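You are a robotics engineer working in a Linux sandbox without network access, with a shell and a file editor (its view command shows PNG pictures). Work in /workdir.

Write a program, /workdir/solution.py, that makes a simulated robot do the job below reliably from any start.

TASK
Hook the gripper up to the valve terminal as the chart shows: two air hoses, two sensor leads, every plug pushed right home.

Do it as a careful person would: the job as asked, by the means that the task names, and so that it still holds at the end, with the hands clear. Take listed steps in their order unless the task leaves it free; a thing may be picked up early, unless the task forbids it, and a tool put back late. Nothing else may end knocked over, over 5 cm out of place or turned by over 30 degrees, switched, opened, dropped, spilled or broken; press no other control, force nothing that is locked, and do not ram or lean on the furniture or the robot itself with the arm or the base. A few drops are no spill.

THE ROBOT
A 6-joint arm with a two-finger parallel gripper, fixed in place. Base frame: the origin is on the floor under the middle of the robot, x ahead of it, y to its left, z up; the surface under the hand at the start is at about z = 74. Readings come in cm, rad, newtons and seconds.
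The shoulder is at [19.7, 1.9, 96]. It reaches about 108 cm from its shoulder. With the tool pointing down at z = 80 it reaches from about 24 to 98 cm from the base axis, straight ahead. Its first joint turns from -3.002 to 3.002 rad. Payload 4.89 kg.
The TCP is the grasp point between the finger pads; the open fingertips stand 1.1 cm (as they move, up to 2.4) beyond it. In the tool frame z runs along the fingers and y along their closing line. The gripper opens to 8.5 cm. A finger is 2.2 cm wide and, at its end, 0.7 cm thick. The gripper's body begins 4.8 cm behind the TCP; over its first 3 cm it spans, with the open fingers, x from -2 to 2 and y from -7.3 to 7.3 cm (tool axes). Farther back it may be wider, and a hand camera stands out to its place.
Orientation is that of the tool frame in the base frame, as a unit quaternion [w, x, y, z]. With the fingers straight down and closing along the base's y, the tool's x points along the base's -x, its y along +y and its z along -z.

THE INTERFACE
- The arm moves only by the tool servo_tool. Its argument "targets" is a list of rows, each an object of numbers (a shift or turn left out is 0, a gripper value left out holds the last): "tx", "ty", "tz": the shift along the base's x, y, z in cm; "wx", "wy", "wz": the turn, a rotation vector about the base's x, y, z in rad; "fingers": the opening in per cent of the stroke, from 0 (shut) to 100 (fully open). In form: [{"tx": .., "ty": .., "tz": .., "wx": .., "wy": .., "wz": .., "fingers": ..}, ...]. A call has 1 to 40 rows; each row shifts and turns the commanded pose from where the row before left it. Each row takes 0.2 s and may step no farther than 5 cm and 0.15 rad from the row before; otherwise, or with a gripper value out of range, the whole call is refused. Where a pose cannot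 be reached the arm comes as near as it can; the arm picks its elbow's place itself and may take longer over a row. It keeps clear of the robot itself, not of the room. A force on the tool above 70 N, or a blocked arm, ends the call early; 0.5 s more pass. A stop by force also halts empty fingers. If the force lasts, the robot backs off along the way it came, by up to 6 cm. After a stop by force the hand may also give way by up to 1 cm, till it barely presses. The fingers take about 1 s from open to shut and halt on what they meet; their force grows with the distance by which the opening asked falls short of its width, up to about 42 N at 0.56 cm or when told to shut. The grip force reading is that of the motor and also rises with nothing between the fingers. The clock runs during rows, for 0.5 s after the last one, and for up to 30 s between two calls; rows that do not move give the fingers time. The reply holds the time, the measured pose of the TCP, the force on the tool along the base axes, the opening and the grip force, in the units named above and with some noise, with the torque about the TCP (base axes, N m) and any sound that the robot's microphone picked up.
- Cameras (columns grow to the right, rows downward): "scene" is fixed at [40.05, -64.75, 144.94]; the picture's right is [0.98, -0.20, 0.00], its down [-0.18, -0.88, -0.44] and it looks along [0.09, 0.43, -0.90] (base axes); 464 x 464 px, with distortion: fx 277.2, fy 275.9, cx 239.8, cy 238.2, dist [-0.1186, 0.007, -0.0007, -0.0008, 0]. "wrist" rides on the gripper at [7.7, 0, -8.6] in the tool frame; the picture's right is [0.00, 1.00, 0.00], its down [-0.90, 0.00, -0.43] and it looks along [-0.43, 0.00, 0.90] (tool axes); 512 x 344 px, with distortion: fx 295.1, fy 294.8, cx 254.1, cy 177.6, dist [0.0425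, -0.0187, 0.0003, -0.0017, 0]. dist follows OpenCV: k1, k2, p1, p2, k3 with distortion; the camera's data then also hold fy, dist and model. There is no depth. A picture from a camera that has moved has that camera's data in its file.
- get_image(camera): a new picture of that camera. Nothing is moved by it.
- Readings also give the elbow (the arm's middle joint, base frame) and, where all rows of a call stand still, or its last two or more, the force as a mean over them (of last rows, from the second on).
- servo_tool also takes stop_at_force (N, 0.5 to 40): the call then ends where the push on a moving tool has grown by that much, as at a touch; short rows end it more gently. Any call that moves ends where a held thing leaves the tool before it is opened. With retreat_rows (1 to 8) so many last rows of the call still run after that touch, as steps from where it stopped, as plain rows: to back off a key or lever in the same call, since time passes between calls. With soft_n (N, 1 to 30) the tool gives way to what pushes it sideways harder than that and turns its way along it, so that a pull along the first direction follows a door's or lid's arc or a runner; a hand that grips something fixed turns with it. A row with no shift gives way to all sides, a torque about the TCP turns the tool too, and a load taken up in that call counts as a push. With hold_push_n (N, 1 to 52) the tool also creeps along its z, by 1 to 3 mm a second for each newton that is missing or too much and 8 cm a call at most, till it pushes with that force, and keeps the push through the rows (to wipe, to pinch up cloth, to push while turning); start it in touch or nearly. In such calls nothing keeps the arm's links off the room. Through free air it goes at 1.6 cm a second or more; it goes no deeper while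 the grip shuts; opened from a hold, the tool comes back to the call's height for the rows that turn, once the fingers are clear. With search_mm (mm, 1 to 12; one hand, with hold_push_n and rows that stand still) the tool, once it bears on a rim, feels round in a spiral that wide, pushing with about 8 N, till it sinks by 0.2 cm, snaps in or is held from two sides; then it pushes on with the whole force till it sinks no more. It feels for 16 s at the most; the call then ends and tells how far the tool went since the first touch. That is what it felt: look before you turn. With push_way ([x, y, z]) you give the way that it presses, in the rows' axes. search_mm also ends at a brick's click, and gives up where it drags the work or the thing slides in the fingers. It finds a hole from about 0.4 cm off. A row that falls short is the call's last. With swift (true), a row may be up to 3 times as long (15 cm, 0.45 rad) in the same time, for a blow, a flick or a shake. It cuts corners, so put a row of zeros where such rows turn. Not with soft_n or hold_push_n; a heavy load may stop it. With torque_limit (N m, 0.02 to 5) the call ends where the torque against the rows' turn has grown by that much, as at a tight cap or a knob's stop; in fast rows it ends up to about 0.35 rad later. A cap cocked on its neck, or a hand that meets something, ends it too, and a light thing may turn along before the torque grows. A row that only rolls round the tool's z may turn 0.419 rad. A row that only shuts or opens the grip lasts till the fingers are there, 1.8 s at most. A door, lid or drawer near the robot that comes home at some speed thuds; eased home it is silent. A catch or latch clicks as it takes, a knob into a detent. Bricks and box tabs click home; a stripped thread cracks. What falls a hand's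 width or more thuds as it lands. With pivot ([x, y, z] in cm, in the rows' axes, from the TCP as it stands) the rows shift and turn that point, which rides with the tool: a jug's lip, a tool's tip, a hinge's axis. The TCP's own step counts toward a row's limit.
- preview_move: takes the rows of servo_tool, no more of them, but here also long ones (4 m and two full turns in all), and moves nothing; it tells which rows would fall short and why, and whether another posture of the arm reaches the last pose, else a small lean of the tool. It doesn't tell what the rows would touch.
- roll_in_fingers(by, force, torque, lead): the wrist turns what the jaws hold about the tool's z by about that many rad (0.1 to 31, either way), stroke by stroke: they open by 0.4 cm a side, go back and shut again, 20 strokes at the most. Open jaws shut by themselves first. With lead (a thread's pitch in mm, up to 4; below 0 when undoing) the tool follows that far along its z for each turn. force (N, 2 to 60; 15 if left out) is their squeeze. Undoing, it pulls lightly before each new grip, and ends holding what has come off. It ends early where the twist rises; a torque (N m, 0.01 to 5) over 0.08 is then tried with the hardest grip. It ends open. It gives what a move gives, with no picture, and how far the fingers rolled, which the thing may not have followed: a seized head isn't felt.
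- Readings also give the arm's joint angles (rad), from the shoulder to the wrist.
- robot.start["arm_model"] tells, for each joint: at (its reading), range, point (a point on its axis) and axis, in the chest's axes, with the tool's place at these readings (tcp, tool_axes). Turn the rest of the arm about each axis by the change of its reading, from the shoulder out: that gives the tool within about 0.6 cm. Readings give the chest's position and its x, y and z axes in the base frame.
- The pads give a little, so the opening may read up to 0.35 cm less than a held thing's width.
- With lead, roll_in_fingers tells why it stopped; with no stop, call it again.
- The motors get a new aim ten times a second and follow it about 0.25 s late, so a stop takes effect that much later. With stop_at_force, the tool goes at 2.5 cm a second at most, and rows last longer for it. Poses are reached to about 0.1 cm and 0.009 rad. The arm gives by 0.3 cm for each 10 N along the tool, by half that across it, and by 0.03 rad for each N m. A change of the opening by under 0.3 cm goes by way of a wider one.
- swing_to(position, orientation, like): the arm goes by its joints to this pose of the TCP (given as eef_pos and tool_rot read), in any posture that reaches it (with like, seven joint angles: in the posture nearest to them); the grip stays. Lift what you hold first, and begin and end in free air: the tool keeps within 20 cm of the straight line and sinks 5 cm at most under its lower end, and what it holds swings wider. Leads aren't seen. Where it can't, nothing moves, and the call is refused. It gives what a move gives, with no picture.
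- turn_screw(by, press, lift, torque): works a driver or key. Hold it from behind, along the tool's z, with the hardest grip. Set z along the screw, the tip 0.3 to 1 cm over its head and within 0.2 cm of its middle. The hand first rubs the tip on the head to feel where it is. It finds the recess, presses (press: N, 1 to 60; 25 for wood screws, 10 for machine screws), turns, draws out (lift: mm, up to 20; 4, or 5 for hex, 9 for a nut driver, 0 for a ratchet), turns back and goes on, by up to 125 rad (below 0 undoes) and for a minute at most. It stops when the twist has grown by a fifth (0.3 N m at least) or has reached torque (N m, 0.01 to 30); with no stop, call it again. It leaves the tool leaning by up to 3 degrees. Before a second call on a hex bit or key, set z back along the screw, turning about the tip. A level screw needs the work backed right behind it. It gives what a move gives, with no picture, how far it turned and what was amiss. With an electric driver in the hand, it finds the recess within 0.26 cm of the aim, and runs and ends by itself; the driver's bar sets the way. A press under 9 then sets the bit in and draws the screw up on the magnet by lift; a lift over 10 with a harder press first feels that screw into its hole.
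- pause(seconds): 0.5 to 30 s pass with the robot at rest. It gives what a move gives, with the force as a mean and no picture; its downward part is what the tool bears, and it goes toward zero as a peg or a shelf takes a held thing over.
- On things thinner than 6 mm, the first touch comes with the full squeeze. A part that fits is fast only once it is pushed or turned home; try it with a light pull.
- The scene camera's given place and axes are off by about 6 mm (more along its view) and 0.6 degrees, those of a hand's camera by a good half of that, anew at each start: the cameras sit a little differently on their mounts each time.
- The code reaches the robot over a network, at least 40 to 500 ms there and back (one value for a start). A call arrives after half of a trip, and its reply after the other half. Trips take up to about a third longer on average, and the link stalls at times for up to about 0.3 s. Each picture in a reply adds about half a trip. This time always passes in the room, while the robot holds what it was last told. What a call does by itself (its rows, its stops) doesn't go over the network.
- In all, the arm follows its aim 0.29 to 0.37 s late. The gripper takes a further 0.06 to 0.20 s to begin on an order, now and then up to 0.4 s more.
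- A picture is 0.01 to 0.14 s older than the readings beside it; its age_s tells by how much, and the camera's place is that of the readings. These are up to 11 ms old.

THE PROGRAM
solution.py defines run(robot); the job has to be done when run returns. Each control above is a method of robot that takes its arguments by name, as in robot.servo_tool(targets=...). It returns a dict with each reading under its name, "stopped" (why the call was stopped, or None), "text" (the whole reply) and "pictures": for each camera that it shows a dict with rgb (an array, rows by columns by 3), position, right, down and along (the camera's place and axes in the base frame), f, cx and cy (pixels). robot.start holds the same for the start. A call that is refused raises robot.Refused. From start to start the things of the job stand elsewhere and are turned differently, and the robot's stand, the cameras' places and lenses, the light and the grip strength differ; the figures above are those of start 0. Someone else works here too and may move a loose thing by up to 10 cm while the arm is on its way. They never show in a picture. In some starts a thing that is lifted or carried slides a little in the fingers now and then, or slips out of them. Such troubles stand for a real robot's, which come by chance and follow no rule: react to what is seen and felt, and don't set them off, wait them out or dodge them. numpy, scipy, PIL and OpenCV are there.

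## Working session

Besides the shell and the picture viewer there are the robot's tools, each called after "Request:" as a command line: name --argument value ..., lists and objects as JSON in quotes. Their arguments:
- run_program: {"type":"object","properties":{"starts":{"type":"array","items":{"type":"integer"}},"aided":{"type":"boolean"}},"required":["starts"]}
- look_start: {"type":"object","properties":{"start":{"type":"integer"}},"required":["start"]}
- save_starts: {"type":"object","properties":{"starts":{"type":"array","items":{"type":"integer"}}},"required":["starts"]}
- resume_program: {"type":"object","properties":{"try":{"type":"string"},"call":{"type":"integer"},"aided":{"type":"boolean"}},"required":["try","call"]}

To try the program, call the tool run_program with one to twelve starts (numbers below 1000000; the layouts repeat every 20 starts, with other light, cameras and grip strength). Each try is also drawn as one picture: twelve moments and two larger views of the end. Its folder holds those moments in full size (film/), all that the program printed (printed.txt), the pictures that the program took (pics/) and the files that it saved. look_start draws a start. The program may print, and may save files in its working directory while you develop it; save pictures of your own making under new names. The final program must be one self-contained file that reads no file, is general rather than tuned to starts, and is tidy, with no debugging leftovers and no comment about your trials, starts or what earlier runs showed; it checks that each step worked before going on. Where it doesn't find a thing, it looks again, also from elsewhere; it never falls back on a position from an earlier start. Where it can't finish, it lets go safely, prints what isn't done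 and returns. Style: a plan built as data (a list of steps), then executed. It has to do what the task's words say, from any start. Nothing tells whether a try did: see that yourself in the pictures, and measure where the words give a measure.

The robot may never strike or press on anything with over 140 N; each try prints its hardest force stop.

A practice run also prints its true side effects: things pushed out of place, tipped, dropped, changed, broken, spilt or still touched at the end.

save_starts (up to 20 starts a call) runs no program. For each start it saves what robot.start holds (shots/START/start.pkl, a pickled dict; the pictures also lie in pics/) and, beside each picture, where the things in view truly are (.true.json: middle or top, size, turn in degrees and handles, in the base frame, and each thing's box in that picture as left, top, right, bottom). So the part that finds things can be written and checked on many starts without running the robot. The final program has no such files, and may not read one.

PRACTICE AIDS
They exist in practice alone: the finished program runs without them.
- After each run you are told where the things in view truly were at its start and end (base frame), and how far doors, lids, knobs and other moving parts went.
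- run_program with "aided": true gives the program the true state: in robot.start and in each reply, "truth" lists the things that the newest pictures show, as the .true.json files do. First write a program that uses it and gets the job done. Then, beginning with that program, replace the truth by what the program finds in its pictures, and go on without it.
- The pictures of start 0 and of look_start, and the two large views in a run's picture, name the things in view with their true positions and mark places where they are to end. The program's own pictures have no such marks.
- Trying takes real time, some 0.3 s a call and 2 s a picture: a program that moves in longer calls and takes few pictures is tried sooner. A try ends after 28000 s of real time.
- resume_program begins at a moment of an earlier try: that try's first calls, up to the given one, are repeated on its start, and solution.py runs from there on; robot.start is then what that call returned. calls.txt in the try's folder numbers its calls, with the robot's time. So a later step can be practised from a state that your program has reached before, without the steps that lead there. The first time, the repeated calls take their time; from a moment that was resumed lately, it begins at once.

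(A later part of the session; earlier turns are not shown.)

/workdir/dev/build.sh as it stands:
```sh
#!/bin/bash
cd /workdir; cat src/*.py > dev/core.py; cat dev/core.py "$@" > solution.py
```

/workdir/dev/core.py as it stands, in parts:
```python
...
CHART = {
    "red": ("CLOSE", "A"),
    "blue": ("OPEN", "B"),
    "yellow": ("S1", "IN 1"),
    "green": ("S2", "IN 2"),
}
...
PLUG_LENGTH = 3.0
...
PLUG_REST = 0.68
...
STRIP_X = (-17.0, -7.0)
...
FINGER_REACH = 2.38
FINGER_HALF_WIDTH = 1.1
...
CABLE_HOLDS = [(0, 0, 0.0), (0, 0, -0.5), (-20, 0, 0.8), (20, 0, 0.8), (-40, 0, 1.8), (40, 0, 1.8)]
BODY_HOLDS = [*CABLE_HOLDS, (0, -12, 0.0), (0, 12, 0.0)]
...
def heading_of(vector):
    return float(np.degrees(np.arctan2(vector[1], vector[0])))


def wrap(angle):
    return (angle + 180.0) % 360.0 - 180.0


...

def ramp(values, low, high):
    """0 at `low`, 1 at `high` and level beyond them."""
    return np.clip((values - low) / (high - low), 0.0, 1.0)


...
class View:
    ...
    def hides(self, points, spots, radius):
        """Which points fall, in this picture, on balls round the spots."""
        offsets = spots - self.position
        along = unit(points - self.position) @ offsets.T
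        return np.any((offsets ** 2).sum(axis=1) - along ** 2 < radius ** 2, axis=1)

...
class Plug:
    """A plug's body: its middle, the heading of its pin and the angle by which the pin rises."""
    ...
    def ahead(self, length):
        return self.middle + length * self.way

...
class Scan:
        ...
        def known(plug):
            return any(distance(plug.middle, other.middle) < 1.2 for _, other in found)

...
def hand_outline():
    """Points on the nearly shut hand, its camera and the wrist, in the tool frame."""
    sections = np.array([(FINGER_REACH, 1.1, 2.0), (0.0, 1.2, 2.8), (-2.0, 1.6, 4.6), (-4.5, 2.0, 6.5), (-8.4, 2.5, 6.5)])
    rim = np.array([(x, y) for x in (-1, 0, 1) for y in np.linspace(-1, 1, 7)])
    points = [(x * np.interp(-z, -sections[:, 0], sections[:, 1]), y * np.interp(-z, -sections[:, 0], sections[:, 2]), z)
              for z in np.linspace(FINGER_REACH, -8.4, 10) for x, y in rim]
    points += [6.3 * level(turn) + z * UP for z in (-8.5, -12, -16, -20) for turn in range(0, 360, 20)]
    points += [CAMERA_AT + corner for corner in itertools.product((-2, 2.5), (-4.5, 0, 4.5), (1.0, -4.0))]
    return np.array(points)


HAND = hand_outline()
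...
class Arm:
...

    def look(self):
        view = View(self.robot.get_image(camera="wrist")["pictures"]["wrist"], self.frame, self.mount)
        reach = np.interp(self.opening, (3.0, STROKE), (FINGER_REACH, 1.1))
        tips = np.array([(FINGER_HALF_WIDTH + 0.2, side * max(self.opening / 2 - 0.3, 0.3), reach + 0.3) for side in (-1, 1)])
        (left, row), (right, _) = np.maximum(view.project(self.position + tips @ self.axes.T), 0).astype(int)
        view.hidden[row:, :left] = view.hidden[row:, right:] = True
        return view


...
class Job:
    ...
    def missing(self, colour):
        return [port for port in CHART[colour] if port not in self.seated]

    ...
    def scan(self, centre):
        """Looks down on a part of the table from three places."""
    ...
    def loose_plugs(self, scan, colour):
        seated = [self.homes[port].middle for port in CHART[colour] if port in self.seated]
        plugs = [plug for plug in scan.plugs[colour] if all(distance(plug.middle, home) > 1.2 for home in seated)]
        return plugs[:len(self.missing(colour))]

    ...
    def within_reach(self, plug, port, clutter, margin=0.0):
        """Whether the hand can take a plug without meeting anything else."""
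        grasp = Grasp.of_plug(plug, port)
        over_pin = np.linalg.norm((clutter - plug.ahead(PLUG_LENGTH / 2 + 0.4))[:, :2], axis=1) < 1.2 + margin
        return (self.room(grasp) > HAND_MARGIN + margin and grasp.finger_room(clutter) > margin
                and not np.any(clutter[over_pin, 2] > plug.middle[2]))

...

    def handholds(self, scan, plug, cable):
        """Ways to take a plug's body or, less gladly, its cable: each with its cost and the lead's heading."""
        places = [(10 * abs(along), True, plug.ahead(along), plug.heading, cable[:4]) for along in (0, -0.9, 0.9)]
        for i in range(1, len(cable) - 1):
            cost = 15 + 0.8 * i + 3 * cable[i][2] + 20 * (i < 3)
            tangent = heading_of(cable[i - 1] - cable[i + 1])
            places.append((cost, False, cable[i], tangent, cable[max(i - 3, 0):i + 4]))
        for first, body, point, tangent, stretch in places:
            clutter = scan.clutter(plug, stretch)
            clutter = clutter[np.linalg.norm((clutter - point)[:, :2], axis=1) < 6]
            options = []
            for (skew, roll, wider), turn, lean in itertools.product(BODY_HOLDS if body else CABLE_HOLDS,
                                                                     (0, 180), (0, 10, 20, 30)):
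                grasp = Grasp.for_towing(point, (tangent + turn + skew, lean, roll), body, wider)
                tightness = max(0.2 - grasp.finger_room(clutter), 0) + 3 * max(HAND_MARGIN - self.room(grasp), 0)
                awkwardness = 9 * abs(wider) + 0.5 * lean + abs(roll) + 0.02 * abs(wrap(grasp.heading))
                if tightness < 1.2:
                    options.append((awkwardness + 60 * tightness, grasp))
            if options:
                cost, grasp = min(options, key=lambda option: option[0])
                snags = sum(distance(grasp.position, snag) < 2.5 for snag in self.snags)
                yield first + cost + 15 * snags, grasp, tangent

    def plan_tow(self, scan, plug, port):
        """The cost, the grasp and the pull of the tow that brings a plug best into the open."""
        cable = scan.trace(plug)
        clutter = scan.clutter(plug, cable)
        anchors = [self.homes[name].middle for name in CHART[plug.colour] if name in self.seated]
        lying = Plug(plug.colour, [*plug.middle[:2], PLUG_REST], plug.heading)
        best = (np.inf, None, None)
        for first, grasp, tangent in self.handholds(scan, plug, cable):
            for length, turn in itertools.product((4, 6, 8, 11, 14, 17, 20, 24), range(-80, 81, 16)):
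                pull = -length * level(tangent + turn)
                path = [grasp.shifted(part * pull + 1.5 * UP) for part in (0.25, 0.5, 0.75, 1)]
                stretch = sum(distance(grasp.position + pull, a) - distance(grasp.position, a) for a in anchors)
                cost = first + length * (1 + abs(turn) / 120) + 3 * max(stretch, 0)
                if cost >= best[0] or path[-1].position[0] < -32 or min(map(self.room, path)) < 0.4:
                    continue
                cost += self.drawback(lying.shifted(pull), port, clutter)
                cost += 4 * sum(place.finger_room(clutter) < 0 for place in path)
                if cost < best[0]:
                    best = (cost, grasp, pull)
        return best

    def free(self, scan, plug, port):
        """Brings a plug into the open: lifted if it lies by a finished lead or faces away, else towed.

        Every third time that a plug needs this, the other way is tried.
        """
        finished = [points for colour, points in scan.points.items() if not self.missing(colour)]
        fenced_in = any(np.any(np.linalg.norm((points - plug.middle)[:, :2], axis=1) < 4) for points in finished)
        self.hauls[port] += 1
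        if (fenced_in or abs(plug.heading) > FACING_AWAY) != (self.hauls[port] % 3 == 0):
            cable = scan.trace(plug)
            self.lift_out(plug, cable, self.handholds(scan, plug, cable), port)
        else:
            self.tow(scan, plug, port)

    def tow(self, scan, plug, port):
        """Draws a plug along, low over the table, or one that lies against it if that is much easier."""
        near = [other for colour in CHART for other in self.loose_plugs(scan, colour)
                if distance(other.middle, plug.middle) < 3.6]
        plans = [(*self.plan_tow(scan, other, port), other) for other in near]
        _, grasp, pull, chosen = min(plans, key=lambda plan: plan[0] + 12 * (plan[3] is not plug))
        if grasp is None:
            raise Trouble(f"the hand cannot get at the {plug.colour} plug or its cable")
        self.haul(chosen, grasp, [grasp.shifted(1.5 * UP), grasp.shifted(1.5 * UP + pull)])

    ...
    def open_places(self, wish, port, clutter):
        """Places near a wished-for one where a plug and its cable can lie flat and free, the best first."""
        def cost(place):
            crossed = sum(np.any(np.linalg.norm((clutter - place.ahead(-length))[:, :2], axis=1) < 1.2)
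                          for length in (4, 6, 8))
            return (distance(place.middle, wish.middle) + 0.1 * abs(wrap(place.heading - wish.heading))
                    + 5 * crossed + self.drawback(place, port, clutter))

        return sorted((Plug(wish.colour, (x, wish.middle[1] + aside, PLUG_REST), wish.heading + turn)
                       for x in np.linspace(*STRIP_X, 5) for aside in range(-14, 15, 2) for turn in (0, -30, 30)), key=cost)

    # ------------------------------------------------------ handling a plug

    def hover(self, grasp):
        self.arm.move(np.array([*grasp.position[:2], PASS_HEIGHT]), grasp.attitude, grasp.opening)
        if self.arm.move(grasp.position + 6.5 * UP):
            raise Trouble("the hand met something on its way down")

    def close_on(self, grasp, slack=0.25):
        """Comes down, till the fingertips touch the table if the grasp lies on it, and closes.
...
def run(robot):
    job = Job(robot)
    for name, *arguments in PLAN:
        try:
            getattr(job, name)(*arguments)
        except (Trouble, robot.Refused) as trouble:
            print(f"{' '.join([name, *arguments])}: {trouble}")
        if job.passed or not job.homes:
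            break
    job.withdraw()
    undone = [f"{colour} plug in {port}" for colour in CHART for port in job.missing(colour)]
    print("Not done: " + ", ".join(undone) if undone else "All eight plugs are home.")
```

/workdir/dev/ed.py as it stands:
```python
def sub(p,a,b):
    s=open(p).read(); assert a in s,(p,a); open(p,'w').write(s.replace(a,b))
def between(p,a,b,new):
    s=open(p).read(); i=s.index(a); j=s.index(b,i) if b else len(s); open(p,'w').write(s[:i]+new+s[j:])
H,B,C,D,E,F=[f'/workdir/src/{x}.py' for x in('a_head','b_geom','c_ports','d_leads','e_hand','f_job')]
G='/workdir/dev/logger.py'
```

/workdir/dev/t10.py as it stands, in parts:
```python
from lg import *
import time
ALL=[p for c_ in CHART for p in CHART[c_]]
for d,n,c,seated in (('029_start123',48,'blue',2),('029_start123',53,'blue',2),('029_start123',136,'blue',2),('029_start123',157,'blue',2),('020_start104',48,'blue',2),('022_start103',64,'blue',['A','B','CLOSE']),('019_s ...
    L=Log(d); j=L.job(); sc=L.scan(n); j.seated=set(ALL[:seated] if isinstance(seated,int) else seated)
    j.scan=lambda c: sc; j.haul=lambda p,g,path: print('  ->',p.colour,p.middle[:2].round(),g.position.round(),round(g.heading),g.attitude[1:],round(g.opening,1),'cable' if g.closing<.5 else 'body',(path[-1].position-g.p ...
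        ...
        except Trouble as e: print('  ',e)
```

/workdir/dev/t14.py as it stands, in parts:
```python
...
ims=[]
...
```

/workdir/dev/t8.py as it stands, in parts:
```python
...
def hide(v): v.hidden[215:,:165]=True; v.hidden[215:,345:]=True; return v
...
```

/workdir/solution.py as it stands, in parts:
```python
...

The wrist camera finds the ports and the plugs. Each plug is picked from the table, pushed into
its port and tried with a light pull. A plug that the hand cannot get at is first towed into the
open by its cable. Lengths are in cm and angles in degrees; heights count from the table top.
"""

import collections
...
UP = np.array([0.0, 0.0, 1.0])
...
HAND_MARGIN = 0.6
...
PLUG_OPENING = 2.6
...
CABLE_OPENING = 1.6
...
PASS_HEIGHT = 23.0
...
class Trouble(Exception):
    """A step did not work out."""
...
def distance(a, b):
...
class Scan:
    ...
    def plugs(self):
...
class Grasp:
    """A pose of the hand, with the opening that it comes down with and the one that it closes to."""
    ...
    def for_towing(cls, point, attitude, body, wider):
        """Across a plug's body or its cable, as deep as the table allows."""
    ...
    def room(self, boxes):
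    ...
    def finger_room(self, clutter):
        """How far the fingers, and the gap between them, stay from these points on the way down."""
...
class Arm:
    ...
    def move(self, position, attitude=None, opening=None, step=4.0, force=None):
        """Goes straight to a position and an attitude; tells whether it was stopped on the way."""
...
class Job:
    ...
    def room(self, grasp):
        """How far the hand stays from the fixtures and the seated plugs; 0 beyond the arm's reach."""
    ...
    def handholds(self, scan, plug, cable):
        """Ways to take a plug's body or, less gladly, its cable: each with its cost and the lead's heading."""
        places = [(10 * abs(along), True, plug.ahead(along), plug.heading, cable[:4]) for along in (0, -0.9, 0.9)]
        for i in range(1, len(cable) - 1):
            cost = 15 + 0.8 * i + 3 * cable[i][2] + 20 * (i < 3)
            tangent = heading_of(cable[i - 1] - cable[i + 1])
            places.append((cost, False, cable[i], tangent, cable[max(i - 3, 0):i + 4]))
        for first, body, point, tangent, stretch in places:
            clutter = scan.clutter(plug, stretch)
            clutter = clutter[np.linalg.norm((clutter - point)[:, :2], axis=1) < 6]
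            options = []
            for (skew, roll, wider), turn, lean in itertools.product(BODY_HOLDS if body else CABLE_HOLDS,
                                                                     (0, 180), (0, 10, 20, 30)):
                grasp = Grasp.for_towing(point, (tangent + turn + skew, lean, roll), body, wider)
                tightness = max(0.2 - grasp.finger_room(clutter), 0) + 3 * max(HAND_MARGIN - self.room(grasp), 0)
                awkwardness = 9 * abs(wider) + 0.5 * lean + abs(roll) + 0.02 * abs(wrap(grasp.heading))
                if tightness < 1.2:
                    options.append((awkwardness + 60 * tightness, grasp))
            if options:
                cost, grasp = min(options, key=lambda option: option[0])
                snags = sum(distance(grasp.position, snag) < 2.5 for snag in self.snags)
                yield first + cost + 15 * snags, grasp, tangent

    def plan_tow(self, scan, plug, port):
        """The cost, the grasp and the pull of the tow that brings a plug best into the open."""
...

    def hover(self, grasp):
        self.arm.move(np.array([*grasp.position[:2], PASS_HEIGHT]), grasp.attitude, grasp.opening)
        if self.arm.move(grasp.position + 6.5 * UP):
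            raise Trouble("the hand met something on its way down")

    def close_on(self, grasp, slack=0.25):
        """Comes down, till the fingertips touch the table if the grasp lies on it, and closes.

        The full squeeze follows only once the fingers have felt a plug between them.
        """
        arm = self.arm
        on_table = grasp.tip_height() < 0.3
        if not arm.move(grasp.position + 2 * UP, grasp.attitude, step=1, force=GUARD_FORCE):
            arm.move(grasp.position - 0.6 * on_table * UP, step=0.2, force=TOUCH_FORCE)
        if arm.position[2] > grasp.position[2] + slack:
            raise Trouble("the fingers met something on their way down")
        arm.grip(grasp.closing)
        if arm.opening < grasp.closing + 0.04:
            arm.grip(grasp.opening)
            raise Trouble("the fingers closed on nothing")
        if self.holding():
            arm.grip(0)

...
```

View /workdir/v/a.png

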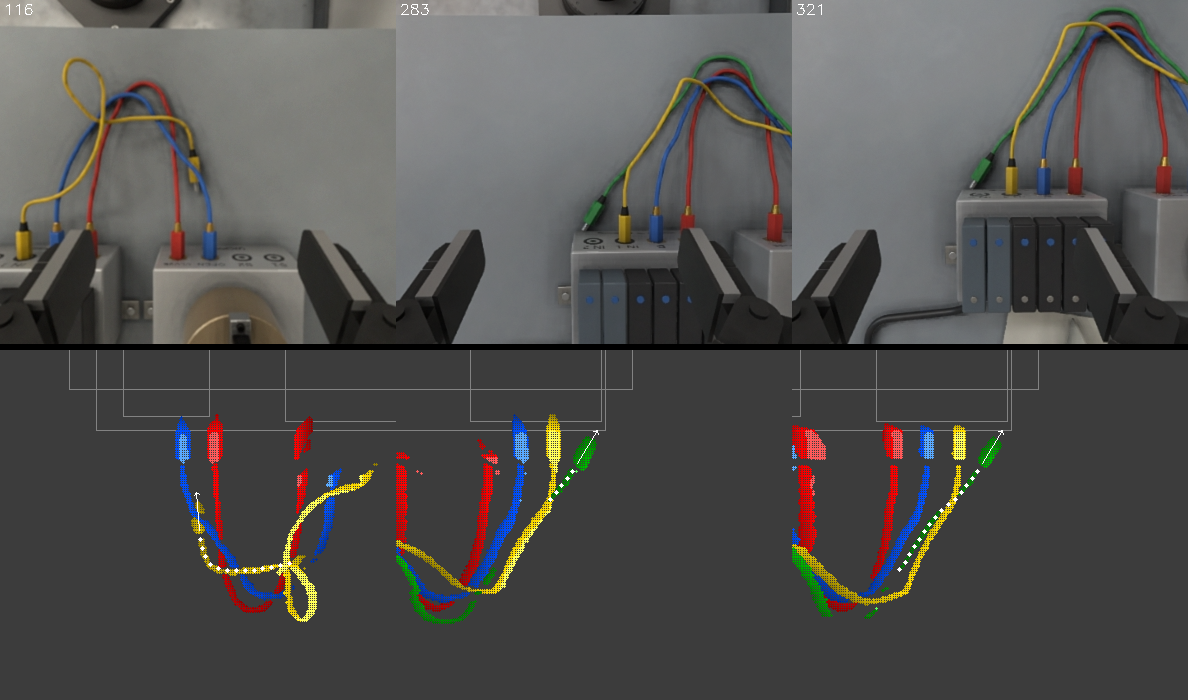

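```bash
cd /workdir/dev; cat > e6.py <<'E'
from ed import *
sub(F,'''                cost, grasp = min(options, key=lambda option: option[0])
''','''                cost, grasp = min(options, key=lambda option: option[0])
                ample = Grasp.for_towing(point - UP, grasp.attitude, False, PLUG_OPENING - CABLE_OPENING)
                if grasp.opening <= CABLE_OPENING and ample.finger_room(clutter) > 0.2 and self.room(ample) > HAND_MARGIN:
                    grasp = ample
''')
between(F,'    def hover(self','    def close_on(','''    def hover(self, grasp):
        arm, above = self.arm, np.array([*grasp.position[:2], PASS_HEIGHT])
        arm.move(above, grasp.attitude, grasp.opening)
        if distance(arm.position, above) > 5 or arm.move(grasp.position + 6.5 * UP, grasp.attitude):
            raise Trouble("the hand could not come down there")

''')
between(H,'The wrist camera finds','"""\n\nimport','''The wrist camera finds the ports and the plugs. Each plug is picked from the table, pushed into
its port and tried with a light pull; a last look checks that all sit right home. A plug that the
hand cannot get at is first towed or lifted into the open, by its body or by its cable.
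Lengths are in cm and angles in degrees; heights count from the table top.
''')
E
python3 e6.py; cd ..; dev/build.sh; awk 'length>120{print FILENAME": "FNR": "length": "$0}' src/*.py; python3 -m pyflakes solution.py 2>&1 | head; python3 - <<'E'
import re,ast
s=open('/workdir/solution.py').read()
t=ast.parse(s)
names=[n.name for n in ast.walk(t) if isinstance(n,(ast.FunctionDef,ast.ClassDef))]+[x.id for n in t.body if isinstance(n,ast.Assign) for x in n.targets if isinstance(x,ast.Name)]
print([n for n in names if len(re.findall(r'\b'+n+r'\b',s))<2], len(s.splitlines()))
E
```

```text
src/d_leads.py: 126: 122:             if len(likeness) > 1 and min(likeness) > (0.7 if twin else 0.45) and plug.middle[2] > 0.2 and not known(plug):
src/d_leads.py: 178: 128:             explained = sum(np.any([view.hides(points, np.array(spots), radius) for spots, radius in known], axis=0).astype(int)
src/e_hand.py: 5: 122:     sections = np.array([(FINGER_REACH, 1.1, 2.0), (0.0, 1.2, 2.8), (-2.0, 1.6, 4.6), (-4.5, 2.0, 6.5), (-8.4, 2.5, 6.5)])
src/e_hand.py: 7: 121:     points = [(x * np.interp(-z, -sections[:, 0], sections[:, 1]), y * np.interp(-z, -sections[:, 0], sections[:, 2]), z)
src/e_hand.py: 181: 126:         tips = np.array([(FINGER_HALF_WIDTH + 0.2, side * max(self.opening / 2 - 0.3, 0.3), reach + 0.3) for side in (-1, 1)])
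src/f_job.py: 182: 122:                 if grasp.opening <= CABLE_OPENING and ample.finger_room(clutter) > 0.2 and self.room(ample) > HAND_MARGIN:
src/f_job.py: 293: 124:                        for x in np.linspace(*STRIP_X, 5) for aside in range(-14, 15, 2) for turn in (0, -30, 30)), key=cost)
python3.13: No module named pyflakes
['run'] 1273
```

```bash
cd /workdir/dev; cat > e7.py <<'E'
from ed import *
sub(D,'''            if len(likeness) > 1 and min(likeness) > (0.7 if twin else 0.45) and plug.middle[2] > 0.2 and not known(plug):
''','''            plain = len(likeness) > 1 and min(likeness) > (0.7 if twin else 0.45)
            if plain and plug.middle[2] > 0.2 and not known(plug):
''')
sub(D,'''            explained = sum(np.any([view.hides(points, np.array(spots), radius) for spots, radius in known], axis=0).astype(int)
                            for view in self.views)
            kept.append(points[explained < 2])
''','''            hidden = [[view.hides(points, np.array(spots), radius) for spots, radius in known] for view in self.views]
            kept.append(points[np.any(hidden, axis=1).sum(axis=0) < 2])
''')
between(E,'    sections = np.array(','    points += [6.3','''    behind = (-FINGER_REACH, 0.0, 2.0, 4.5, 8.4)
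    half_depth, half_width = (1.1, 1.2, 1.6, 2.0, 2.5), (2.0, 2.8, 4.6, 6.5, 6.5)
    points = [(x * np.interp(-z, behind, half_depth), y * np.interp(-z, behind, half_width), z)
              for z in np.linspace(FINGER_REACH, -8.4, 10) for x in (-1, 0, 1) for y in np.linspace(-1, 1, 7)]
''')
sub(E,'''    def look(self):
''','''    def look(self):
        """A wrist picture, with the corners marked that the fingers hide."""
''')
sub(E,'''        tips = np.array([(FINGER_HALF_WIDTH + 0.2, side * max(self.opening / 2 - 0.3, 0.3), reach + 0.3) for side in (-1, 1)])
''','''        aside = max(self.opening / 2 - 0.3, 0.3)
        tips = np.array([(FINGER_HALF_WIDTH + 0.2, side * aside, reach + 0.3) for side in (-1, 1)])
''')
between(F,'    def handholds(self','    def plan_tow(','''    def best_hold(self, point, tangent, body, clutter):
        """The cost and the grasp of the best way to take a lead at a point; no grasp if all are too tight."""
        best = (np.inf, None)
        for (skew, roll, wider), turn, lean in itertools.product(BODY_HOLDS if body else CABLE_HOLDS,
                                                                 (0, 180), (0, 10, 20, 30)):
            grasp = Grasp.for_towing(point, (tangent + turn + skew, lean, roll), body, wider)
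            tightness = max(0.2 - grasp.finger_room(clutter), 0) + 3 * max(HAND_MARGIN - self.room(grasp), 0)
            cost = 60 * tightness + 9 * abs(wider) + 0.5 * lean + abs(roll) + 0.02 * abs(wrap(grasp.heading))
            if tightness < 1.2 and cost < best[0]:
                best = (cost, grasp)
        cost, grasp = best
        if grasp and not body and grasp.opening < PLUG_OPENING:
            ample = Grasp.for_towing(point - UP, grasp.attitude, body, PLUG_OPENING - CABLE_OPENING)
            if ample.finger_room(clutter) > 0.2 and self.room(ample) > HAND_MARGIN:
                return cost, ample
        return best

    def handholds(self, scan, plug, cable):
        """Ways to take a plug's body or, less gladly, its cable: each with its cost and the lead's heading."""
        places = [(10 * abs(along), True, plug.ahead(along), plug.heading, cable[:4]) for along in (0, -0.9, 0.9)]
        for i in range(1, len(cable) - 1):
            cost = 15 + 0.8 * i + 3 * cable[i][2] + 20 * (i < 3)
            tangent = heading_of(cable[i - 1] - cable[i + 1])
            places.append((cost, False, cable[i], tangent, cable[max(i - 3, 0):i + 4]))
        for first, body, point, tangent, stretch in places:
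            clutter = scan.clutter(plug, stretch)
            cost, grasp = self.best_hold(point, tangent, body, near(clutter, point, 6))
            if grasp:
                snags = sum(distance(grasp.position, snag) < 2.5 for snag in self.snags)
                yield first + cost + 15 * snags, grasp, tangent

''')
sub(B,'''def ramp(values''','''def near(points, spot, radius):
    """The points that lie within a radius of a spot, seen from above."""
    return points[np.linalg.norm((points - spot)[:, :2], axis=1) < radius]


def ramp(values''')
sub(F,'''        over_pin = np.linalg.norm((clutter - plug.ahead(PLUG_LENGTH / 2 + 0.4))[:, :2], axis=1) < 1.2 + margin
''','''        by_pin = near(clutter, plug.ahead(PLUG_LENGTH / 2 + 0.4), 1.2 + margin)
''')
sub(F,'np.any(clutter[over_pin, 2] > plug.middle[2])','np.any(by_pin[:, 2] > plug.middle[2])')
sub(F,'''        finished = [points for colour, points in scan.points.items() if not self.missing(colour)]
        fenced_in = any(np.any(np.linalg.norm((points - plug.middle)[:, :2], axis=1) < 4) for points in finished)
''','''        fenced_in = any(len(near(scan.points[colour], plug.middle, 4)) for colour in CHART if not self.missing(colour))
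''')
sub(F,'''        near = [other for colour in CHART for other in self.loose_plugs(scan, colour)
                if distance(other.middle, plug.middle) < 3.6]
        plans = [(*self.plan_tow(scan, other, port), other) for other in near]
''','''        plans = [(*self.plan_tow(scan, other, port), other) for colour in CHART
                 for other in self.loose_plugs(scan, colour) if distance(other.middle, plug.middle) < 3.6]
''')
between(F,'            crossed = sum(','            return (distance(place','''            crossed = sum(len(near(clutter, place.ahead(-length), 1.2)) > 0 for length in (4, 6, 8))
''')
between(F,'        return sorted((Plug(wish.colour','    # ------------------------------------------------------ handling','''        places = [Plug(wish.colour, (x, wish.middle[1] + aside, PLUG_REST), wish.heading + turn)
                  for x in np.linspace(*STRIP_X, 5) for aside in range(-14, 15, 2) for turn in (0, -30, 30)]
        return sorted(places, key=cost)

''')
sub(F,'except (Trouble, robot.Refused) as trouble:','except (Trouble, ValueError, robot.Refused) as trouble:')
E
python3 -c "
from core import *
import pickle; pickle.dump(HAND,open('/tmp/hand.pkl','wb'))"; python3 e7.py; cd ..; dev/build.sh dev/logger.py; awk 'length>120{print FILENAME": "FNR": "length": "$0}' src/*.py; cd dev; python3 -c "
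from core import *
import pickle; print(np.abs(pickle.load(open('/tmp/hand.pkl','rb'))-HAND).max())"; python3 t14.py | grep hold; python3 t10.py | tail -12 | cut -c1-130; sed -n '/freeing a plug/,/handling a plug/p' ../src/f_job.py | sed -n '72,150p'
```

```text
0.0
030_start140 110 hold [-13.  -2.   3.] [272.   0.   0.] 2.6 goal [-12.   22.1   3.9] [225.   0.   0.] 4
030_start140 148 hold [-11.  -6.   2.] [12.  0.  0.] 1.1 goal [-16.1 -27.5   3.9] [12.  0.  0.] 4
030_start140 161 hold [-10.  -4.   2.] [-8.  0.  0.] 2.1 goal [-12.  -25.7   3.9] [-8.  0.  0.] 4
030_start140 227 hold [-19.   8.   4.] [-42.   0.   0.] 2.6 goal [-13.4 -16.1   3.9] [-42.   0.   0.] 4
030_start143 78 hold [-18.   2.   2.] [88.  0.  0.] 2.6 goal [-11.4  19.1   3.9] [45.  0.  0.] 4
030_start143 88 hold [-19. -21.   2.] [346.   0.   0.] 2.1 goal [-12.   18.5   3.9] [225.   0.   0.] 4
030_start143 180 hold [-14.   6.   2.] [55.  0.  0.] 2.1 goal [-12.   22.1   3.9] [45.  0.  0.] 4
030_start143 99 hold [-25. -13.   2.] [324.   0.   0.] 2.6 goal [-12.8  15.6   3.9] [244.   0.   0.] 4
                    best = (cost, grasp, pull)
        return best

    def free(self, scan, plug, port):
        """Brings a plug into the open: lifted if it lies by a finished lead or faces away, else towed.

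        Every third time that a plug needs this, the other way is tried.
        """
        fenced_in = any(len(near(scan.points[colour], plug.middle, 4)) for colour in CHART if not self.missing(colour))
        self.hauls[port] += 1
        if (fenced_in or abs(plug.heading) > FACING_AWAY) != (self.hauls[port] % 3 == 0):
            cable = scan.trace(plug)
            self.lift_out(plug, cable, self.handholds(scan, plug, cable), port)
        else:
            self.tow(scan, plug, port)

    def tow(self, scan, plug, port):
        """Draws a plug along, low over the table, or one that lies against it if that is much easier."""
        plans = [(*self.plan_tow(scan, other, port), other) for colour in CHART
                 for other in self.loose_plugs(scan, colour) if distance(other.middle, plug.middle) < 3.6]
        _, grasp, pull, chosen = min(plans, key=lambda plan: plan[0] + 12 * (plan[3] is not plug))
        if grasp is None:
            raise Trouble(f"the hand cannot get at the {plug.colour} plug or its cable")
        self.haul(chosen, grasp, [grasp.shifted(1.5 * UP), grasp.shifted(1.5 * UP + pull)])

    def lift_out(self, plug, cable, holds, port):
        """Lifts a plug over the other leads and lays it down beside them, facing the blocks.

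        It goes to its port's side, unless its whole lead still lies on the other.
        """
        holds = sorted(holds, key=lambda hold: hold[0] + 1.5 * distance(hold[1].position, plug.middle))
        row, y = self.homes[port].middle[1], plug.middle[1]
        side = np.sign(y if len(self.missing(plug.colour)) > 1 and abs(y) > 14 else row)
        heading = 45 * np.sign(row) if abs(plug.heading) > FACING_AWAY else np.clip(plug.heading, -45, 45)
        wish = Plug(plug.colour, (np.mean(STRIP_X), side * (abs(row) + 10), PLUG_REST), heading)
        places = self.open_places(wish, port, self.scan(wish.middle).clutter(plug, cable))
        for (_, grasp, _), place in itertools.product(holds, places[:40]):
            goal = grasp.following(plug, place)
            if goal.position[0] > -28 and self.room(goal) > HAND_MARGIN:
                break
        else:
            raise Trouble(f"the hand cannot get at the {plug.colour} plug or its cable")
        (x, y, _), over = grasp.position, (goal.position + place.middle) / 2
        path = [Grasp(np.array([x, y, LIFT_HEIGHT]), grasp.attitude),
                Grasp(np.array([min(x, over[0]), y, LIFT_HEIGHT]), grasp.attitude),
                Grasp(np.array([*over[:2], LIFT_HEIGHT]), goal.attitude), goal.shifted(1.5 * UP)]
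        self.haul(plug, grasp, path)

    def fish_out(self, colour):
        """Follows a lead from its seated end till it passes out of sight, and lifts it out there."""
        seated = [self.homes[port] for port in CHART[colour] if port in self.seated]
        if not seated:
            raise Trouble(f"no {colour} plug was found")
        scan = self.scan((-12, seated[0].middle[1]))
        cable = scan.trace(seated[0], 60)[:12:-1]
        if len(cable) < 4:
            raise Trouble(f"the loose {colour} plug was not found, and its cable cannot be followed")
        end = Plug(colour, cable[0], heading_of(cable[0] - cable[3]))
        holds = [hold for hold in self.handholds(scan, end, cable) if hold[1].closing == CABLE_CLOSING]
        self.lift_out(end, cable, holds, *self.missing(colour))

    def haul(self, plug, grasp, path):
        """Takes a lead, moves it along some poses and lets go at the table, where they end or it
        catches. Its cable is stiff enough to keep its shape."""
        arm = self.arm
        self.snags.append(grasp.position)
        self.hover(grasp)
        self.close_on(grasp, slack=0.55)
        stopped = any(arm.move(pose.position, pose.attitude, step=2, force=GUARD_FORCE) for pose in path)
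        if stopped:
            arm.shift(0.3 * (grasp.position - arm.position) * [1, 1, 0], step=2, force=GUARD_FORCE)
        arm.shift((path[-1].position[2] - 1.2 - arm.position[2]) * UP, step=0.5, force=TOUCH_FORCE)
        arm.grip(max(grasp.opening, CABLE_OPENING + 0.4))
        self.last_seen[plug.colour] = plug.middle + arm.position - grasp.position
        if stopped:
            raise Trouble(f"the {plug.colour} lead caught on something or slipped from the fingers")

    def open_places(self, wish, port, clutter):
        """Places near a wished-for one where a plug and its cable can lie flat and free, the best first."""Traceback (most recent call last):
  File "/workdir/dev/t10.py", line 7, in <module>
    for plug,port in j.assign(j.loose_plugs(sc,c)):
                     ~~~~~~~~^^^^^^^^^^^^^^^^^^^^^
TypeError: Job.assign() missing 1 required positional argument: 'plugs'
```

```bash
cd /workdir/dev; sed -i 's/j.assign(j.loose/j.assign(sc,j.loose/' t10.py; python3 t10.py | tail -12 | cut -c1-125; cd ..; cat runs/0[123]*/printed.txt | grep -E "trying again|looking again|putting|connect" | sed -E 's/(red|blue|yellow|green) //' | sort | uniq -c | sort -rn | head -20
```

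```text
029_start123 157 blue [-2. 23.] 65 reach False  -> blue [-4. 24.] [-7. 18.  2.] 50 (0, 0) 1.6 cable [-4.  1.] 2 1.3s
029_start123 157 blue [-4. 24.] 58 reach False  -> blue [-4. 24.] [-7. 18.  2.] 50 (0, 0) 1.6 cable [-4.  1.] 2 1.3s
020_start104 48 blue [-11.  19.] 40 reach False  -> blue [-11.  19.] [-18.  10.   2.] 68 (0, 0) 1.6 cable [ 1. -4.] 2 1.7s
020_start104 48 blue [-13.  20.] 63 reach False  -> blue [-13.  20.] [-19.   8.   2.] 57 (0, 0) 2.6 cable [-4.  2.] 2 1.7s
022_start103 64 blue [-12.  18.] 85 reach False  -> yellow [-13.  20.] [-12.   2.   6.] 278 (0, 0) 1.6 cable [ 5. -3.] 2 1.9s
019_start41 21 red [ -3. -24.] -10 reach False  -> red [ -3. -24.] [ -2. -24.   2.] 10 (0, 0) 3.4 body [-5.  3.] 2 0.5s
019_start41 21 red [ -6. -26.] 4 reach True  -> red [ -6. -26.] [ -6. -26.   2.] 4 (0, 0) 2.6 body [-4. -0.] 2 0.5s
020_start108 87 green [ -8. -29.] -51 reach True  -> green [ -8. -29.] [ -8. -29.   2.] -51 (0, 0) 2.6 body [-2.  3.] 2 0.5s
020_start108 87 green [ 11. -30.] -30 reach False  -> green [ 11. -30.] [  6. -26.   3.] -16 (20, 0) 2.6 cable [-24.  -5.] 2 
020_start108 100 green [  2. -20.] -46 reach False  -> green [  2. -20.] [  2. -21.   3.] 94 (30, 0) 4.4 body [-11.  -0.] 2 0
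029_start133 26 blue [-7. 20.] 21 reach False  -> blue [-7. 20.] [-7. 21.  2.] 21 (0, 0) 2.1 body [-1. -4.] 2 0.3s
029_start133 26 blue [-9. 25.] 23 reach True  -> blue [-9. 25.] [-9. 25.  2.] 23 (0, 0) 2.1 body [-6.  5.] 2 0.4s
    132 trying again: the plug slipped out of the fingers
     79 trying again: the hand cannot get at the plug or its cable
     35 trying again: the fingers met something on their way down
     22 trying again: the plug or its cable caught on something
     19 trying again: the plug did not lie flat, so it is laid down and taken anew
     15 putting the plug down here: the plug or its cable caught on something
     13 trying again: the lead caught on something or slipped from the fingers
     12 trying again: the fingers closed on nothing
      8 trying again: the lead would not come further
      5 connect blue: no loose plug was found
      4 connect green: the lead is not in yet
      4 connect green: no loose plug was found
      3 putting the plug down here: the plug slipped out of the fingers
      3 connect green: the lead would not go in
      1 trying again: the plug did not snap into S1
      1 trying again: the plug did not snap into IN 2
      1 connect yellow: the lead is not in yet
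      1 connect blue: the lead would not go in
      1 connect blue: the lead is not in yet
```

Request:
run_program --starts '[200,201,202,203,204,207,208,211,213,216]'

```text
start 200: the program ran to its end; ended at 686 s after 345 calls; force stops 0; side effects: none; picture: runs/036_start200/film.png
truly, at the start (base frame, cm): yellow sensor lead middle [59.4, -18.4, 74.3]; yellow plug middle [72.4, -23.4, 74.6], turned -121.0 degrees; yellow plug middle [69.9, -27.6, 74.6], turned -121.0 degrees; blue air hose middle [38.5, -17.7, 74.3]; blue plug middle [50.2, -20.5, 74.7], turned -115.0 degrees; blue plug middle [48.2, -24.9, 74.7], turned -115.0 degrees; red air hose middle [21.6, -38.1, 74.3]; red plug middle [33.4, -39.5, 74.7], turned -108.0 degrees; red plug middle [31.9, -44.1, 74.7], turned -108.0 degrees; green sensor lead middle [23.6, -53.0, 74.3]; green plug middle [30.0, -65.4, 74.6], turned -163.0 degrees; green plug middle [25.4, -66.8, 74.6], turned -163.0 degrees
truly, at the end (base frame, cm): yellow sensor lead middle [41.2, -32.0, 76.3]; yellow plug middle [59.4, -30.1, 78.5], turned -135.0 degrees; yellow plug middle [39.7, -49.8, 78.5], turned -136.0 degrees; blue air hose middle [40.5, -33.5, 76.9]; blue plug middle [54.3, -35.2, 78.5], turned -135.0 degrees; blue plug middle [42.3, -47.2, 78.5], turned -136.0 degrees; red air hose middle [40.5, -32.9, 76.5]; red plug middle [51.7, -37.8, 78.5], turned -135.0 degrees; red plug middle [44.8, -44.7, 78.5], turned -135.0 degrees; green sensor lead middle [39.2, -35.0, 77.1]; green plug middle [56.8, -32.7, 78.5], turned -135.0 degrees; green plug middle [37.2, -52.3, 78.5], turned -135.0 degrees; hook-up chart middle [72.9, -56.5, 92.8], turned -146.0 degrees
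trying again: the plug slipped out of the fingers
All eight plugs are home.

start 201: the program ran to its end; ended at 817 s after 353 calls; force stops 0; side effects: none; picture: runs/036_start201/film.png
truly, at the start (base frame, cm): yellow sensor lead middle [88.6, -0.6, 74.3]; yellow plug middle [94.9, -13.1, 74.6], turned -163.0 degrees; yellow plug middle [90.3, -14.5, 74.6], turned -163.0 degrees; blue air hose middle [71.6, -5.0, 74.3]; blue plug middle [79.4, -14.2, 74.7], turned -151.0 degrees; blue plug middle [75.2, -16.5, 74.7], turned -151.0 degrees; red air hose middle [39.6, -51.0, 74.3]; red plug middle [49.2, -56.7, 74.7], turned -119.0 degrees; red plug middle [46.9, -60.9, 74.7], turned -119.0 degrees; green sensor lead middle [20.4, -43.0, 74.3]; green plug middle [33.4, -48.3, 74.6], turned -122.0 degrees; green plug middle [30.8, -52.4, 74.6], turned -122.0 degrees
truly, at the end (base frame, cm): yellow sensor lead middle [52.5, -21.2, 76.7]; yellow plug middle [70.0, -19.5, 78.5], turned 43.0 degrees; yellow plug middle [50.3, -39.2, 78.5], turned -135.0 degrees; blue air hose middle [50.9, -23.1, 77.0]; blue plug middle [64.9, -24.6, 78.5], turned -134.0 degrees; blue plug middle [52.9, -36.6, 78.5], turned -135.0 degrees; red air hose middle [51.9, -21.8, 76.5]; red plug middle [62.3, -27.1, 78.5], turned -135.0 degrees; red plug middle [55.4, -34.1, 78.5], turned -135.0 degrees; green sensor lead middle [49.5, -23.6, 76.8]; green plug middle [67.4, -22.0, 78.5], turned -135.0 degrees; green plug middle [47.8, -41.7, 78.5], turned -136.0 degrees; hook-up chart middle [86.9, -42.9, 92.8], turned -144.0 degrees
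All eight plugs are home.

start 202: the program ran to its end; ended at 663 s after 298 calls; force stops 0; side effects: none; picture: runs/036_start202/film.png
truly, at the start (base frame, cm): yellow sensor lead middle [69.2, -1.6, 74.3]; yellow plug middle [79.8, -6.9, 74.6], turned -97.0 degrees; yellow plug middle [79.2, -11.6, 74.6], turned -97.0 degrees; blue air hose middle [53.1, -1.6, 74.2]; blue plug middle [63.9, -6.9, 74.7], turned -127.0 degrees; blue plug middle [61.0, -10.7, 74.7], turned -127.0 degrees; red air hose middle [31.2, -31.7, 74.5]; red plug middle [43.0, -34.2, 74.7], turned -112.0 degrees; red plug middle [40.9, -38.6, 74.7], turned -114.0 degrees; green sensor lead middle [30.8, -41.2, 74.3]; green plug middle [41.8, -49.9, 74.6], turned -138.0 degrees; green plug middle [38.1, -53.1, 74.6], turned -138.0 degrees
truly, at the end (base frame, cm): yellow sensor lead middle [53.2, -21.0, 76.9]; yellow plug middle [70.0, -19.5, 78.5], turned -135.0 degrees; yellow plug middle [50.3, -39.2, 78.5], turned -135.0 degrees; blue air hose middle [51.0, -23.0, 76.8]; blue plug middle [64.9, -24.6, 78.5], turned -135.0 degrees; blue plug middle [52.9, -36.6, 78.5], turned -136.0 degrees; red air hose middle [50.9, -22.6, 76.4]; red plug middle [62.3, -27.1, 78.5], turned -135.0 degrees; red plug middle [55.4, -34.1, 78.5], turned -135.0 degrees; green sensor lead middle [49.5, -23.6, 76.7]; green plug middle [67.4, -22.1, 78.5], turned -135.0 degrees; green plug middle [47.8, -41.7, 78.5], turned -135.0 degrees; hook-up chart middle [85.4, -43.6, 92.8], turned -124.0 degrees
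All eight plugs are home.

start 203: the program ran to its end; ended at 1185 s after 519 calls; force stops 0; side effects: none; picture: runs/036_start203/film.png
truly, at the start (base frame, cm): yellow sensor lead middle [68.2, -1.9, 74.3]; yellow plug middle [77.7, -12.1, 74.6], turned -147.0 degrees; yellow plug middle [73.7, -14.8, 74.7], turned -147.0 degrees; blue air hose middle [69.0, -10.7, 74.4]; blue plug middle [73.6, -21.8, 74.7], turned -167.0 degrees; blue plug middle [68.9, -22.8, 74.7], turned -171.0 degrees; red air hose middle [25.2, -39.0, 74.4]; red plug middle [32.9, -48.1, 74.7], turned -151.0 degrees; red plug middle [28.7, -50.4, 74.7], turned -152.0 degrees; green sensor lead middle [25.7, -48.6, 74.3]; green plug middle [37.4, -56.3, 74.6], turned -133.0 degrees; green plug middle [34.1, -59.8, 74.6], turned -133.0 degrees
truly, at the end (base frame, cm): yellow sensor lead middle [45.6, -29.7, 77.1]; yellow plug middle [43.3, -46.2, 78.5], turned -135.0 degrees; yellow plug middle [62.9, -26.6, 78.5], turned -135.0 degrees; blue air hose middle [45.6, -30.8, 77.0]; blue plug middle [45.9, -43.6, 78.5], turned -137.0 degrees; blue plug middle [57.8, -31.7, 78.5], turned -135.0 degrees; red air hose middle [42.3, -32.3, 76.2]; red plug middle [55.2, -34.3, 78.5], turned -133.0 degrees; red plug middle [48.3, -41.2, 78.5], turned -134.0 degrees; green sensor lead middle [42.5, -30.7, 76.4]; green plug middle [60.4, -29.1, 78.5], turned -135.0 degrees; green plug middle [40.7, -48.8, 78.5], turned -135.0 degrees; hook-up chart middle [77.6, -53.3, 92.8], turned -145.0 degrees
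trying again: the fingers met something on their way down
trying again: the fingers met something on their way down
trying again: the fingers met something on their way down
All eight plugs are home.

start 204: the program ran to its end; ended at 767 s after 355 calls; force stops 0; side effects: none; picture: runs/036_start204/film.png
truly, at the start (base frame, cm): yellow sensor lead middle [79.5, -16.2, 74.3]; yellow plug middle [89.1, -24.2, 74.6], turned -118.0 degrees; yellow plug middle [86.9, -28.5, 74.6], turned -118.0 degrees; blue air hose middle [58.3, -8.2, 74.3]; blue plug middle [70.2, -7.7, 74.7], turned -99.0 degrees; blue plug middle [69.5, -12.4, 74.7], turned -99.0 degrees; red air hose middle [27.8, -39.2, 74.3]; red plug middle [39.7, -40.4, 74.7], turned -107.0 degrees; red plug middle [38.3, -45.0, 74.7], turned -107.0 degrees; green sensor lead middle [28.9, -54.8, 74.3]; green plug middle [42.4, -58.6, 74.6], turned -116.0 degrees; green plug middle [40.3, -63.0, 74.6], turned -116.0 degrees
truly, at the end (base frame, cm): yellow sensor lead middle [52.5, -20.8, 76.6]; yellow plug middle [70.0, -19.5, 78.5], turned -135.0 degrees; yellow plug middle [50.3, -39.2, 78.5], turned -135.0 degrees; blue air hose middle [51.0, -23.1, 76.8]; blue plug middle [64.9, -24.6, 78.5], turned -135.0 degrees; blue plug middle [52.9, -36.6, 78.5], turned -136.0 degrees; red air hose middle [50.8, -22.6, 76.4]; red plug middle [62.4, -27.1, 78.5], turned -135.0 degrees; red plug middle [55.4, -34.1, 78.5], turned -135.0 degrees; green sensor lead middle [49.6, -24.5, 77.4]; green plug middle [47.8, -41.7, 78.5], turned 45.0 degrees; green plug middle [67.5, -22.1, 78.5], turned -135.0 degrees; hook-up chart middle [76.4, -54.1, 92.8], turned -130.0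 degrees
trying again: the plug slipped out of the fingers
trying again: the plug slipped out of the fingers
All eight plugs are home.

start 207: the program ran to its end; ended at 711 s after 342 calls; force stops 0; side effects: none; picture: runs/036_start207/film.png
truly, at the start (base frame, cm): yellow sensor lead middle [80.8, -5.4, 74.3]; yellow plug middle [91.1, -14.8, 74.6], turned -142.0 degrees; yellow plug middle [87.3, -17.7, 74.6], turned -142.0 degrees; blue air hose middle [58.5, -15.1, 74.3]; blue plug middle [67.3, -23.2, 74.7], turned -144.0 degrees; blue plug middle [63.5, -26.0, 74.7], turned -144.0 degrees; red air hose middle [32.4, -41.1, 74.3]; red plug middle [40.4, -50.0, 74.7], turned -150.0 degrees; red plug middle [36.3, -52.4, 74.7], turned -150.0 degrees; green sensor lead middle [23.2, -60.6, 74.3]; green plug middle [37.1, -62.5, 74.6], turned -108.0 degrees; green plug middle [35.6, -67.1, 74.6], turned -108.0 degrees
truly, at the end (base frame, cm): yellow sensor lead middle [55.1, -32.3, 77.6]; yellow plug middle [70.0, -26.6, 78.5], turned 45.0 degrees; yellow plug middle [50.3, -46.3, 78.5], turned 45.0 degrees; blue air hose middle [51.1, -29.9, 76.7]; blue plug middle [64.9, -31.7, 78.4], turned -134.0 degrees; blue plug middle [52.9, -43.7, 78.5], turned -135.0 degrees; red air hose middle [51.1, -29.4, 76.3]; red plug middle [62.4, -34.2, 78.5], turned -135.0 degrees; red plug middle [55.4, -41.2, 78.5], turned -135.0 degrees; green sensor lead middle [51.6, -33.2, 77.5]; green plug middle [67.4, -29.1, 78.5], turned -134.0 degrees; green plug middle [47.8, -48.8, 78.5], turned -135.0 degrees; hook-up chart middle [79.1, -58.5, 92.8], turned -127.0 degrees
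All eight plugs are home.

start 208: the program ran to its end; ended at 901 s after 398 calls; force stops 0; side effects: none; picture: runs/036_start208/film.png
truly, at the start (base frame, cm): yellow sensor lead middle [82.7, -12.1, 74.3]; yellow plug middle [91.3, -23.1, 74.6], turned -152.0 degrees; yellow plug middle [87.1, -25.4, 74.6], turned -152.0 degrees; blue air hose middle [72.6, -28.4, 74.3]; blue plug middle [84.4, -30.9, 74.7], turned -113.0 degrees; blue plug middle [82.5, -35.3, 74.7], turned -113.0 degrees; red air hose middle [33.0, -44.5, 74.3]; red plug middle [44.2, -48.7, 74.7], turned -122.0 degrees; red plug middle [41.6, -52.8, 74.7], turned -122.0 degrees; green sensor lead middle [45.6, -65.1, 74.3]; green plug middle [50.4, -78.2, 74.6], turned -170.0 degrees; green plug middle [45.7, -79.1, 74.6], turned -170.0 degrees
truly, at the end (base frame, cm): yellow sensor lead middle [56.3, -39.1, 77.2]; yellow plug middle [53.9, -56.8, 78.5], turned -135.0 degrees; yellow plug middle [73.5, -37.2, 78.5], turned 45.0 degrees; blue air hose middle [54.4, -40.8, 76.9]; blue plug middle [68.4, -42.3, 78.5], turned -135.0 degrees; blue plug middle [56.4, -54.3, 78.5], turned -135.0 degrees; red air hose middle [54.4, -40.2, 76.5]; red plug middle [65.9, -44.8, 78.5], turned -135.0 degrees; red plug middle [59.0, -51.8, 78.5], turned -135.0 degrees; green sensor lead middle [53.5, -41.0, 77.2]; green plug middle [51.3, -59.4, 78.5], turned 45.0 degrees; green plug middle [71.0, -39.7, 78.5], turned -135.0 degrees; hook-up chart middle [85.2, -59.9, 92.8], turned -133.0 degrees
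All eight plugs are home.

start 211: the program ran to its end; ended at 809 s after 332 calls; force stops 0; side effects: none; picture: runs/036_start211/film.png
truly, at the start (base frame, cm): yellow sensor lead middle [80.6, -21.0, 74.3]; yellow plug middle [93.0, -27.6, 74.6], turned -128.0 degrees; yellow plug middle [90.0, -31.4, 74.6], turned -128.0 degrees; blue air hose middle [57.9, -23.8, 74.3]; blue plug middle [63.5, -34.5, 74.7], turned -163.0 degrees; blue plug middle [58.9, -35.8, 74.7], turned -163.0 degrees; red air hose middle [30.0, -49.5, 74.3]; red plug middle [39.6, -56.6, 74.7], turned -138.0 degrees; red plug middle [36.1, -59.8, 74.7], turned -138.0 degrees; green sensor lead middle [29.2, -74.6, 74.3]; green plug middle [42.5, -79.0, 74.6], turned -118.0 degrees; green plug middle [40.2, -83.2, 74.6], turned -118.0 degrees; t-nut middle [-1.4, -82.0, 75.4], turned -49.0 degrees
truly, at the end (base frame, cm): yellow sensor lead middle [48.7, -38.6, 76.6]; yellow plug middle [66.5, -37.2, 78.5], turned -135.0 degrees; yellow plug middle [46.8, -56.8, 78.5], turned -135.0 degrees; blue air hose middle [47.6, -40.6, 76.8]; blue plug middle [61.4, -42.3, 78.5], turned -135.0 degrees; blue plug middle [49.4, -54.3, 78.5], turned -135.0 degrees; red air hose middle [47.3, -40.3, 76.4]; red plug middle [58.8, -44.8, 78.5], turned -135.0 degrees; red plug middle [51.9, -51.8, 78.5], turned -135.0 degrees; green sensor lead middle [46.5, -42.4, 77.7]; green plug middle [44.3, -59.4, 78.5], turned 45.0 degrees; green plug middle [63.9, -39.7, 78.5], turned -135.0 degrees; hook-up chart middle [77.9, -69.2, 92.8], turned -133.0 degrees
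All eight plugs are home.

start 213: the program ran to its end; ended at 760 s after 360 calls; force stops 0; side effects: none; picture: runs/036_start213/film.png
truly, at the start (base frame, cm): yellow sensor lead middle [68.8, -18.6, 74.3]; yellow plug middle [82.7, -20.8, 74.6], turned -109.0 degrees; yellow plug middle [81.1, -25.3, 74.6], turned -109.0 degrees; blue air hose middle [55.7, -15.6, 74.4]; blue plug middle [67.5, -18.0, 74.7], turned -112.0 degrees; blue plug middle [65.6, -22.5, 74.7], turned -113.0 degrees; red air hose middle [24.6, -49.7, 74.3]; red plug middle [36.6, -48.9, 74.7], turned -98.0 degrees; red plug middle [35.9, -53.7, 74.7], turned -98.0 degrees; green sensor lead middle [21.9, -61.5, 74.3]; green plug middle [34.6, -67.3, 74.6], turned -125.0 degrees; green plug middle [31.9, -71.3, 74.6], turned -125.0 degrees
truly, at the end (base frame, cm): yellow sensor lead middle [48.4, -32.8, 76.5]; yellow plug middle [66.4, -30.1, 78.5], turned -135.0 degrees; yellow plug middle [46.8, -49.8, 78.5], turned -135.0 degrees; blue air hose middle [47.7, -33.4, 76.9]; blue plug middle [61.3, -35.2, 78.5], turned -135.0 degrees; blue plug middle [49.3, -47.2, 78.5], turned -136.0 degrees; red air hose middle [47.4, -33.0, 76.5]; red plug middle [58.8, -37.8, 78.5], turned -135.0 degrees; red plug middle [51.9, -44.7, 78.5], turned -135.0 degrees; green sensor lead middle [46.4, -35.1, 77.5]; green plug middle [44.3, -52.3, 78.5], turned 41.0 degrees; green plug middle [63.9, -32.7, 78.5], turned -134.0 degrees; hook-up chart middle [77.8, -58.2, 92.8], turned -123.0 degrees
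All eight plugs are home.

start 216: the program ran to its end; ended at 945 s after 412 calls; force stops 0; side effects: none; picture: runs/036_start216/film.png
truly, at the start (base frame, cm): yellow sensor lead middle [83.6, -1.3, 74.3]; yellow plug middle [92.7, -12.0, 74.6], turned -149.0 degrees; yellow plug middle [88.5, -14.4, 74.6], turned -149.0 degrees; blue air hose middle [68.5, -8.7, 74.3]; blue plug middle [79.7, -13.1, 74.7], turned -123.0 degrees; blue plug middle [77.1, -17.1, 74.7], turned -123.0 degrees; red air hose middle [38.7, -31.3, 74.3]; green sensor lead middle [34.3, -56.0, 74.3]
truly, at the end (base frame, cm): yellow sensor lead middle [54.7, -24.6, 77.5]; yellow plug middle [70.0, -19.5, 78.5], turned 45.0 degrees; yellow plug middle [50.3, -39.2, 78.5], turned 62.0 degrees; blue air hose middle [51.0, -23.1, 76.7]; blue plug middle [64.9, -24.6, 78.5], turned -135.0 degrees; blue plug middle [52.9, -36.6, 78.5], turned -135.0 degrees; red air hose middle [51.5, -22.1, 76.3]; red plug middle [62.4, -27.2, 78.5], turned -135.0 degrees; red plug middle [55.4, -34.1, 78.5], turned -135.0 degrees; green sensor lead middle [49.3, -23.9, 76.7]; green plug middle [67.5, -22.1, 78.5], turned -135.0 degrees; green plug middle [47.8, -41.7, 78.5], turned -135.0 degrees; hook-up chart middle [80.7, -45.0, 92.8], turned -127.0 degrees
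All eight plugs are home.
```

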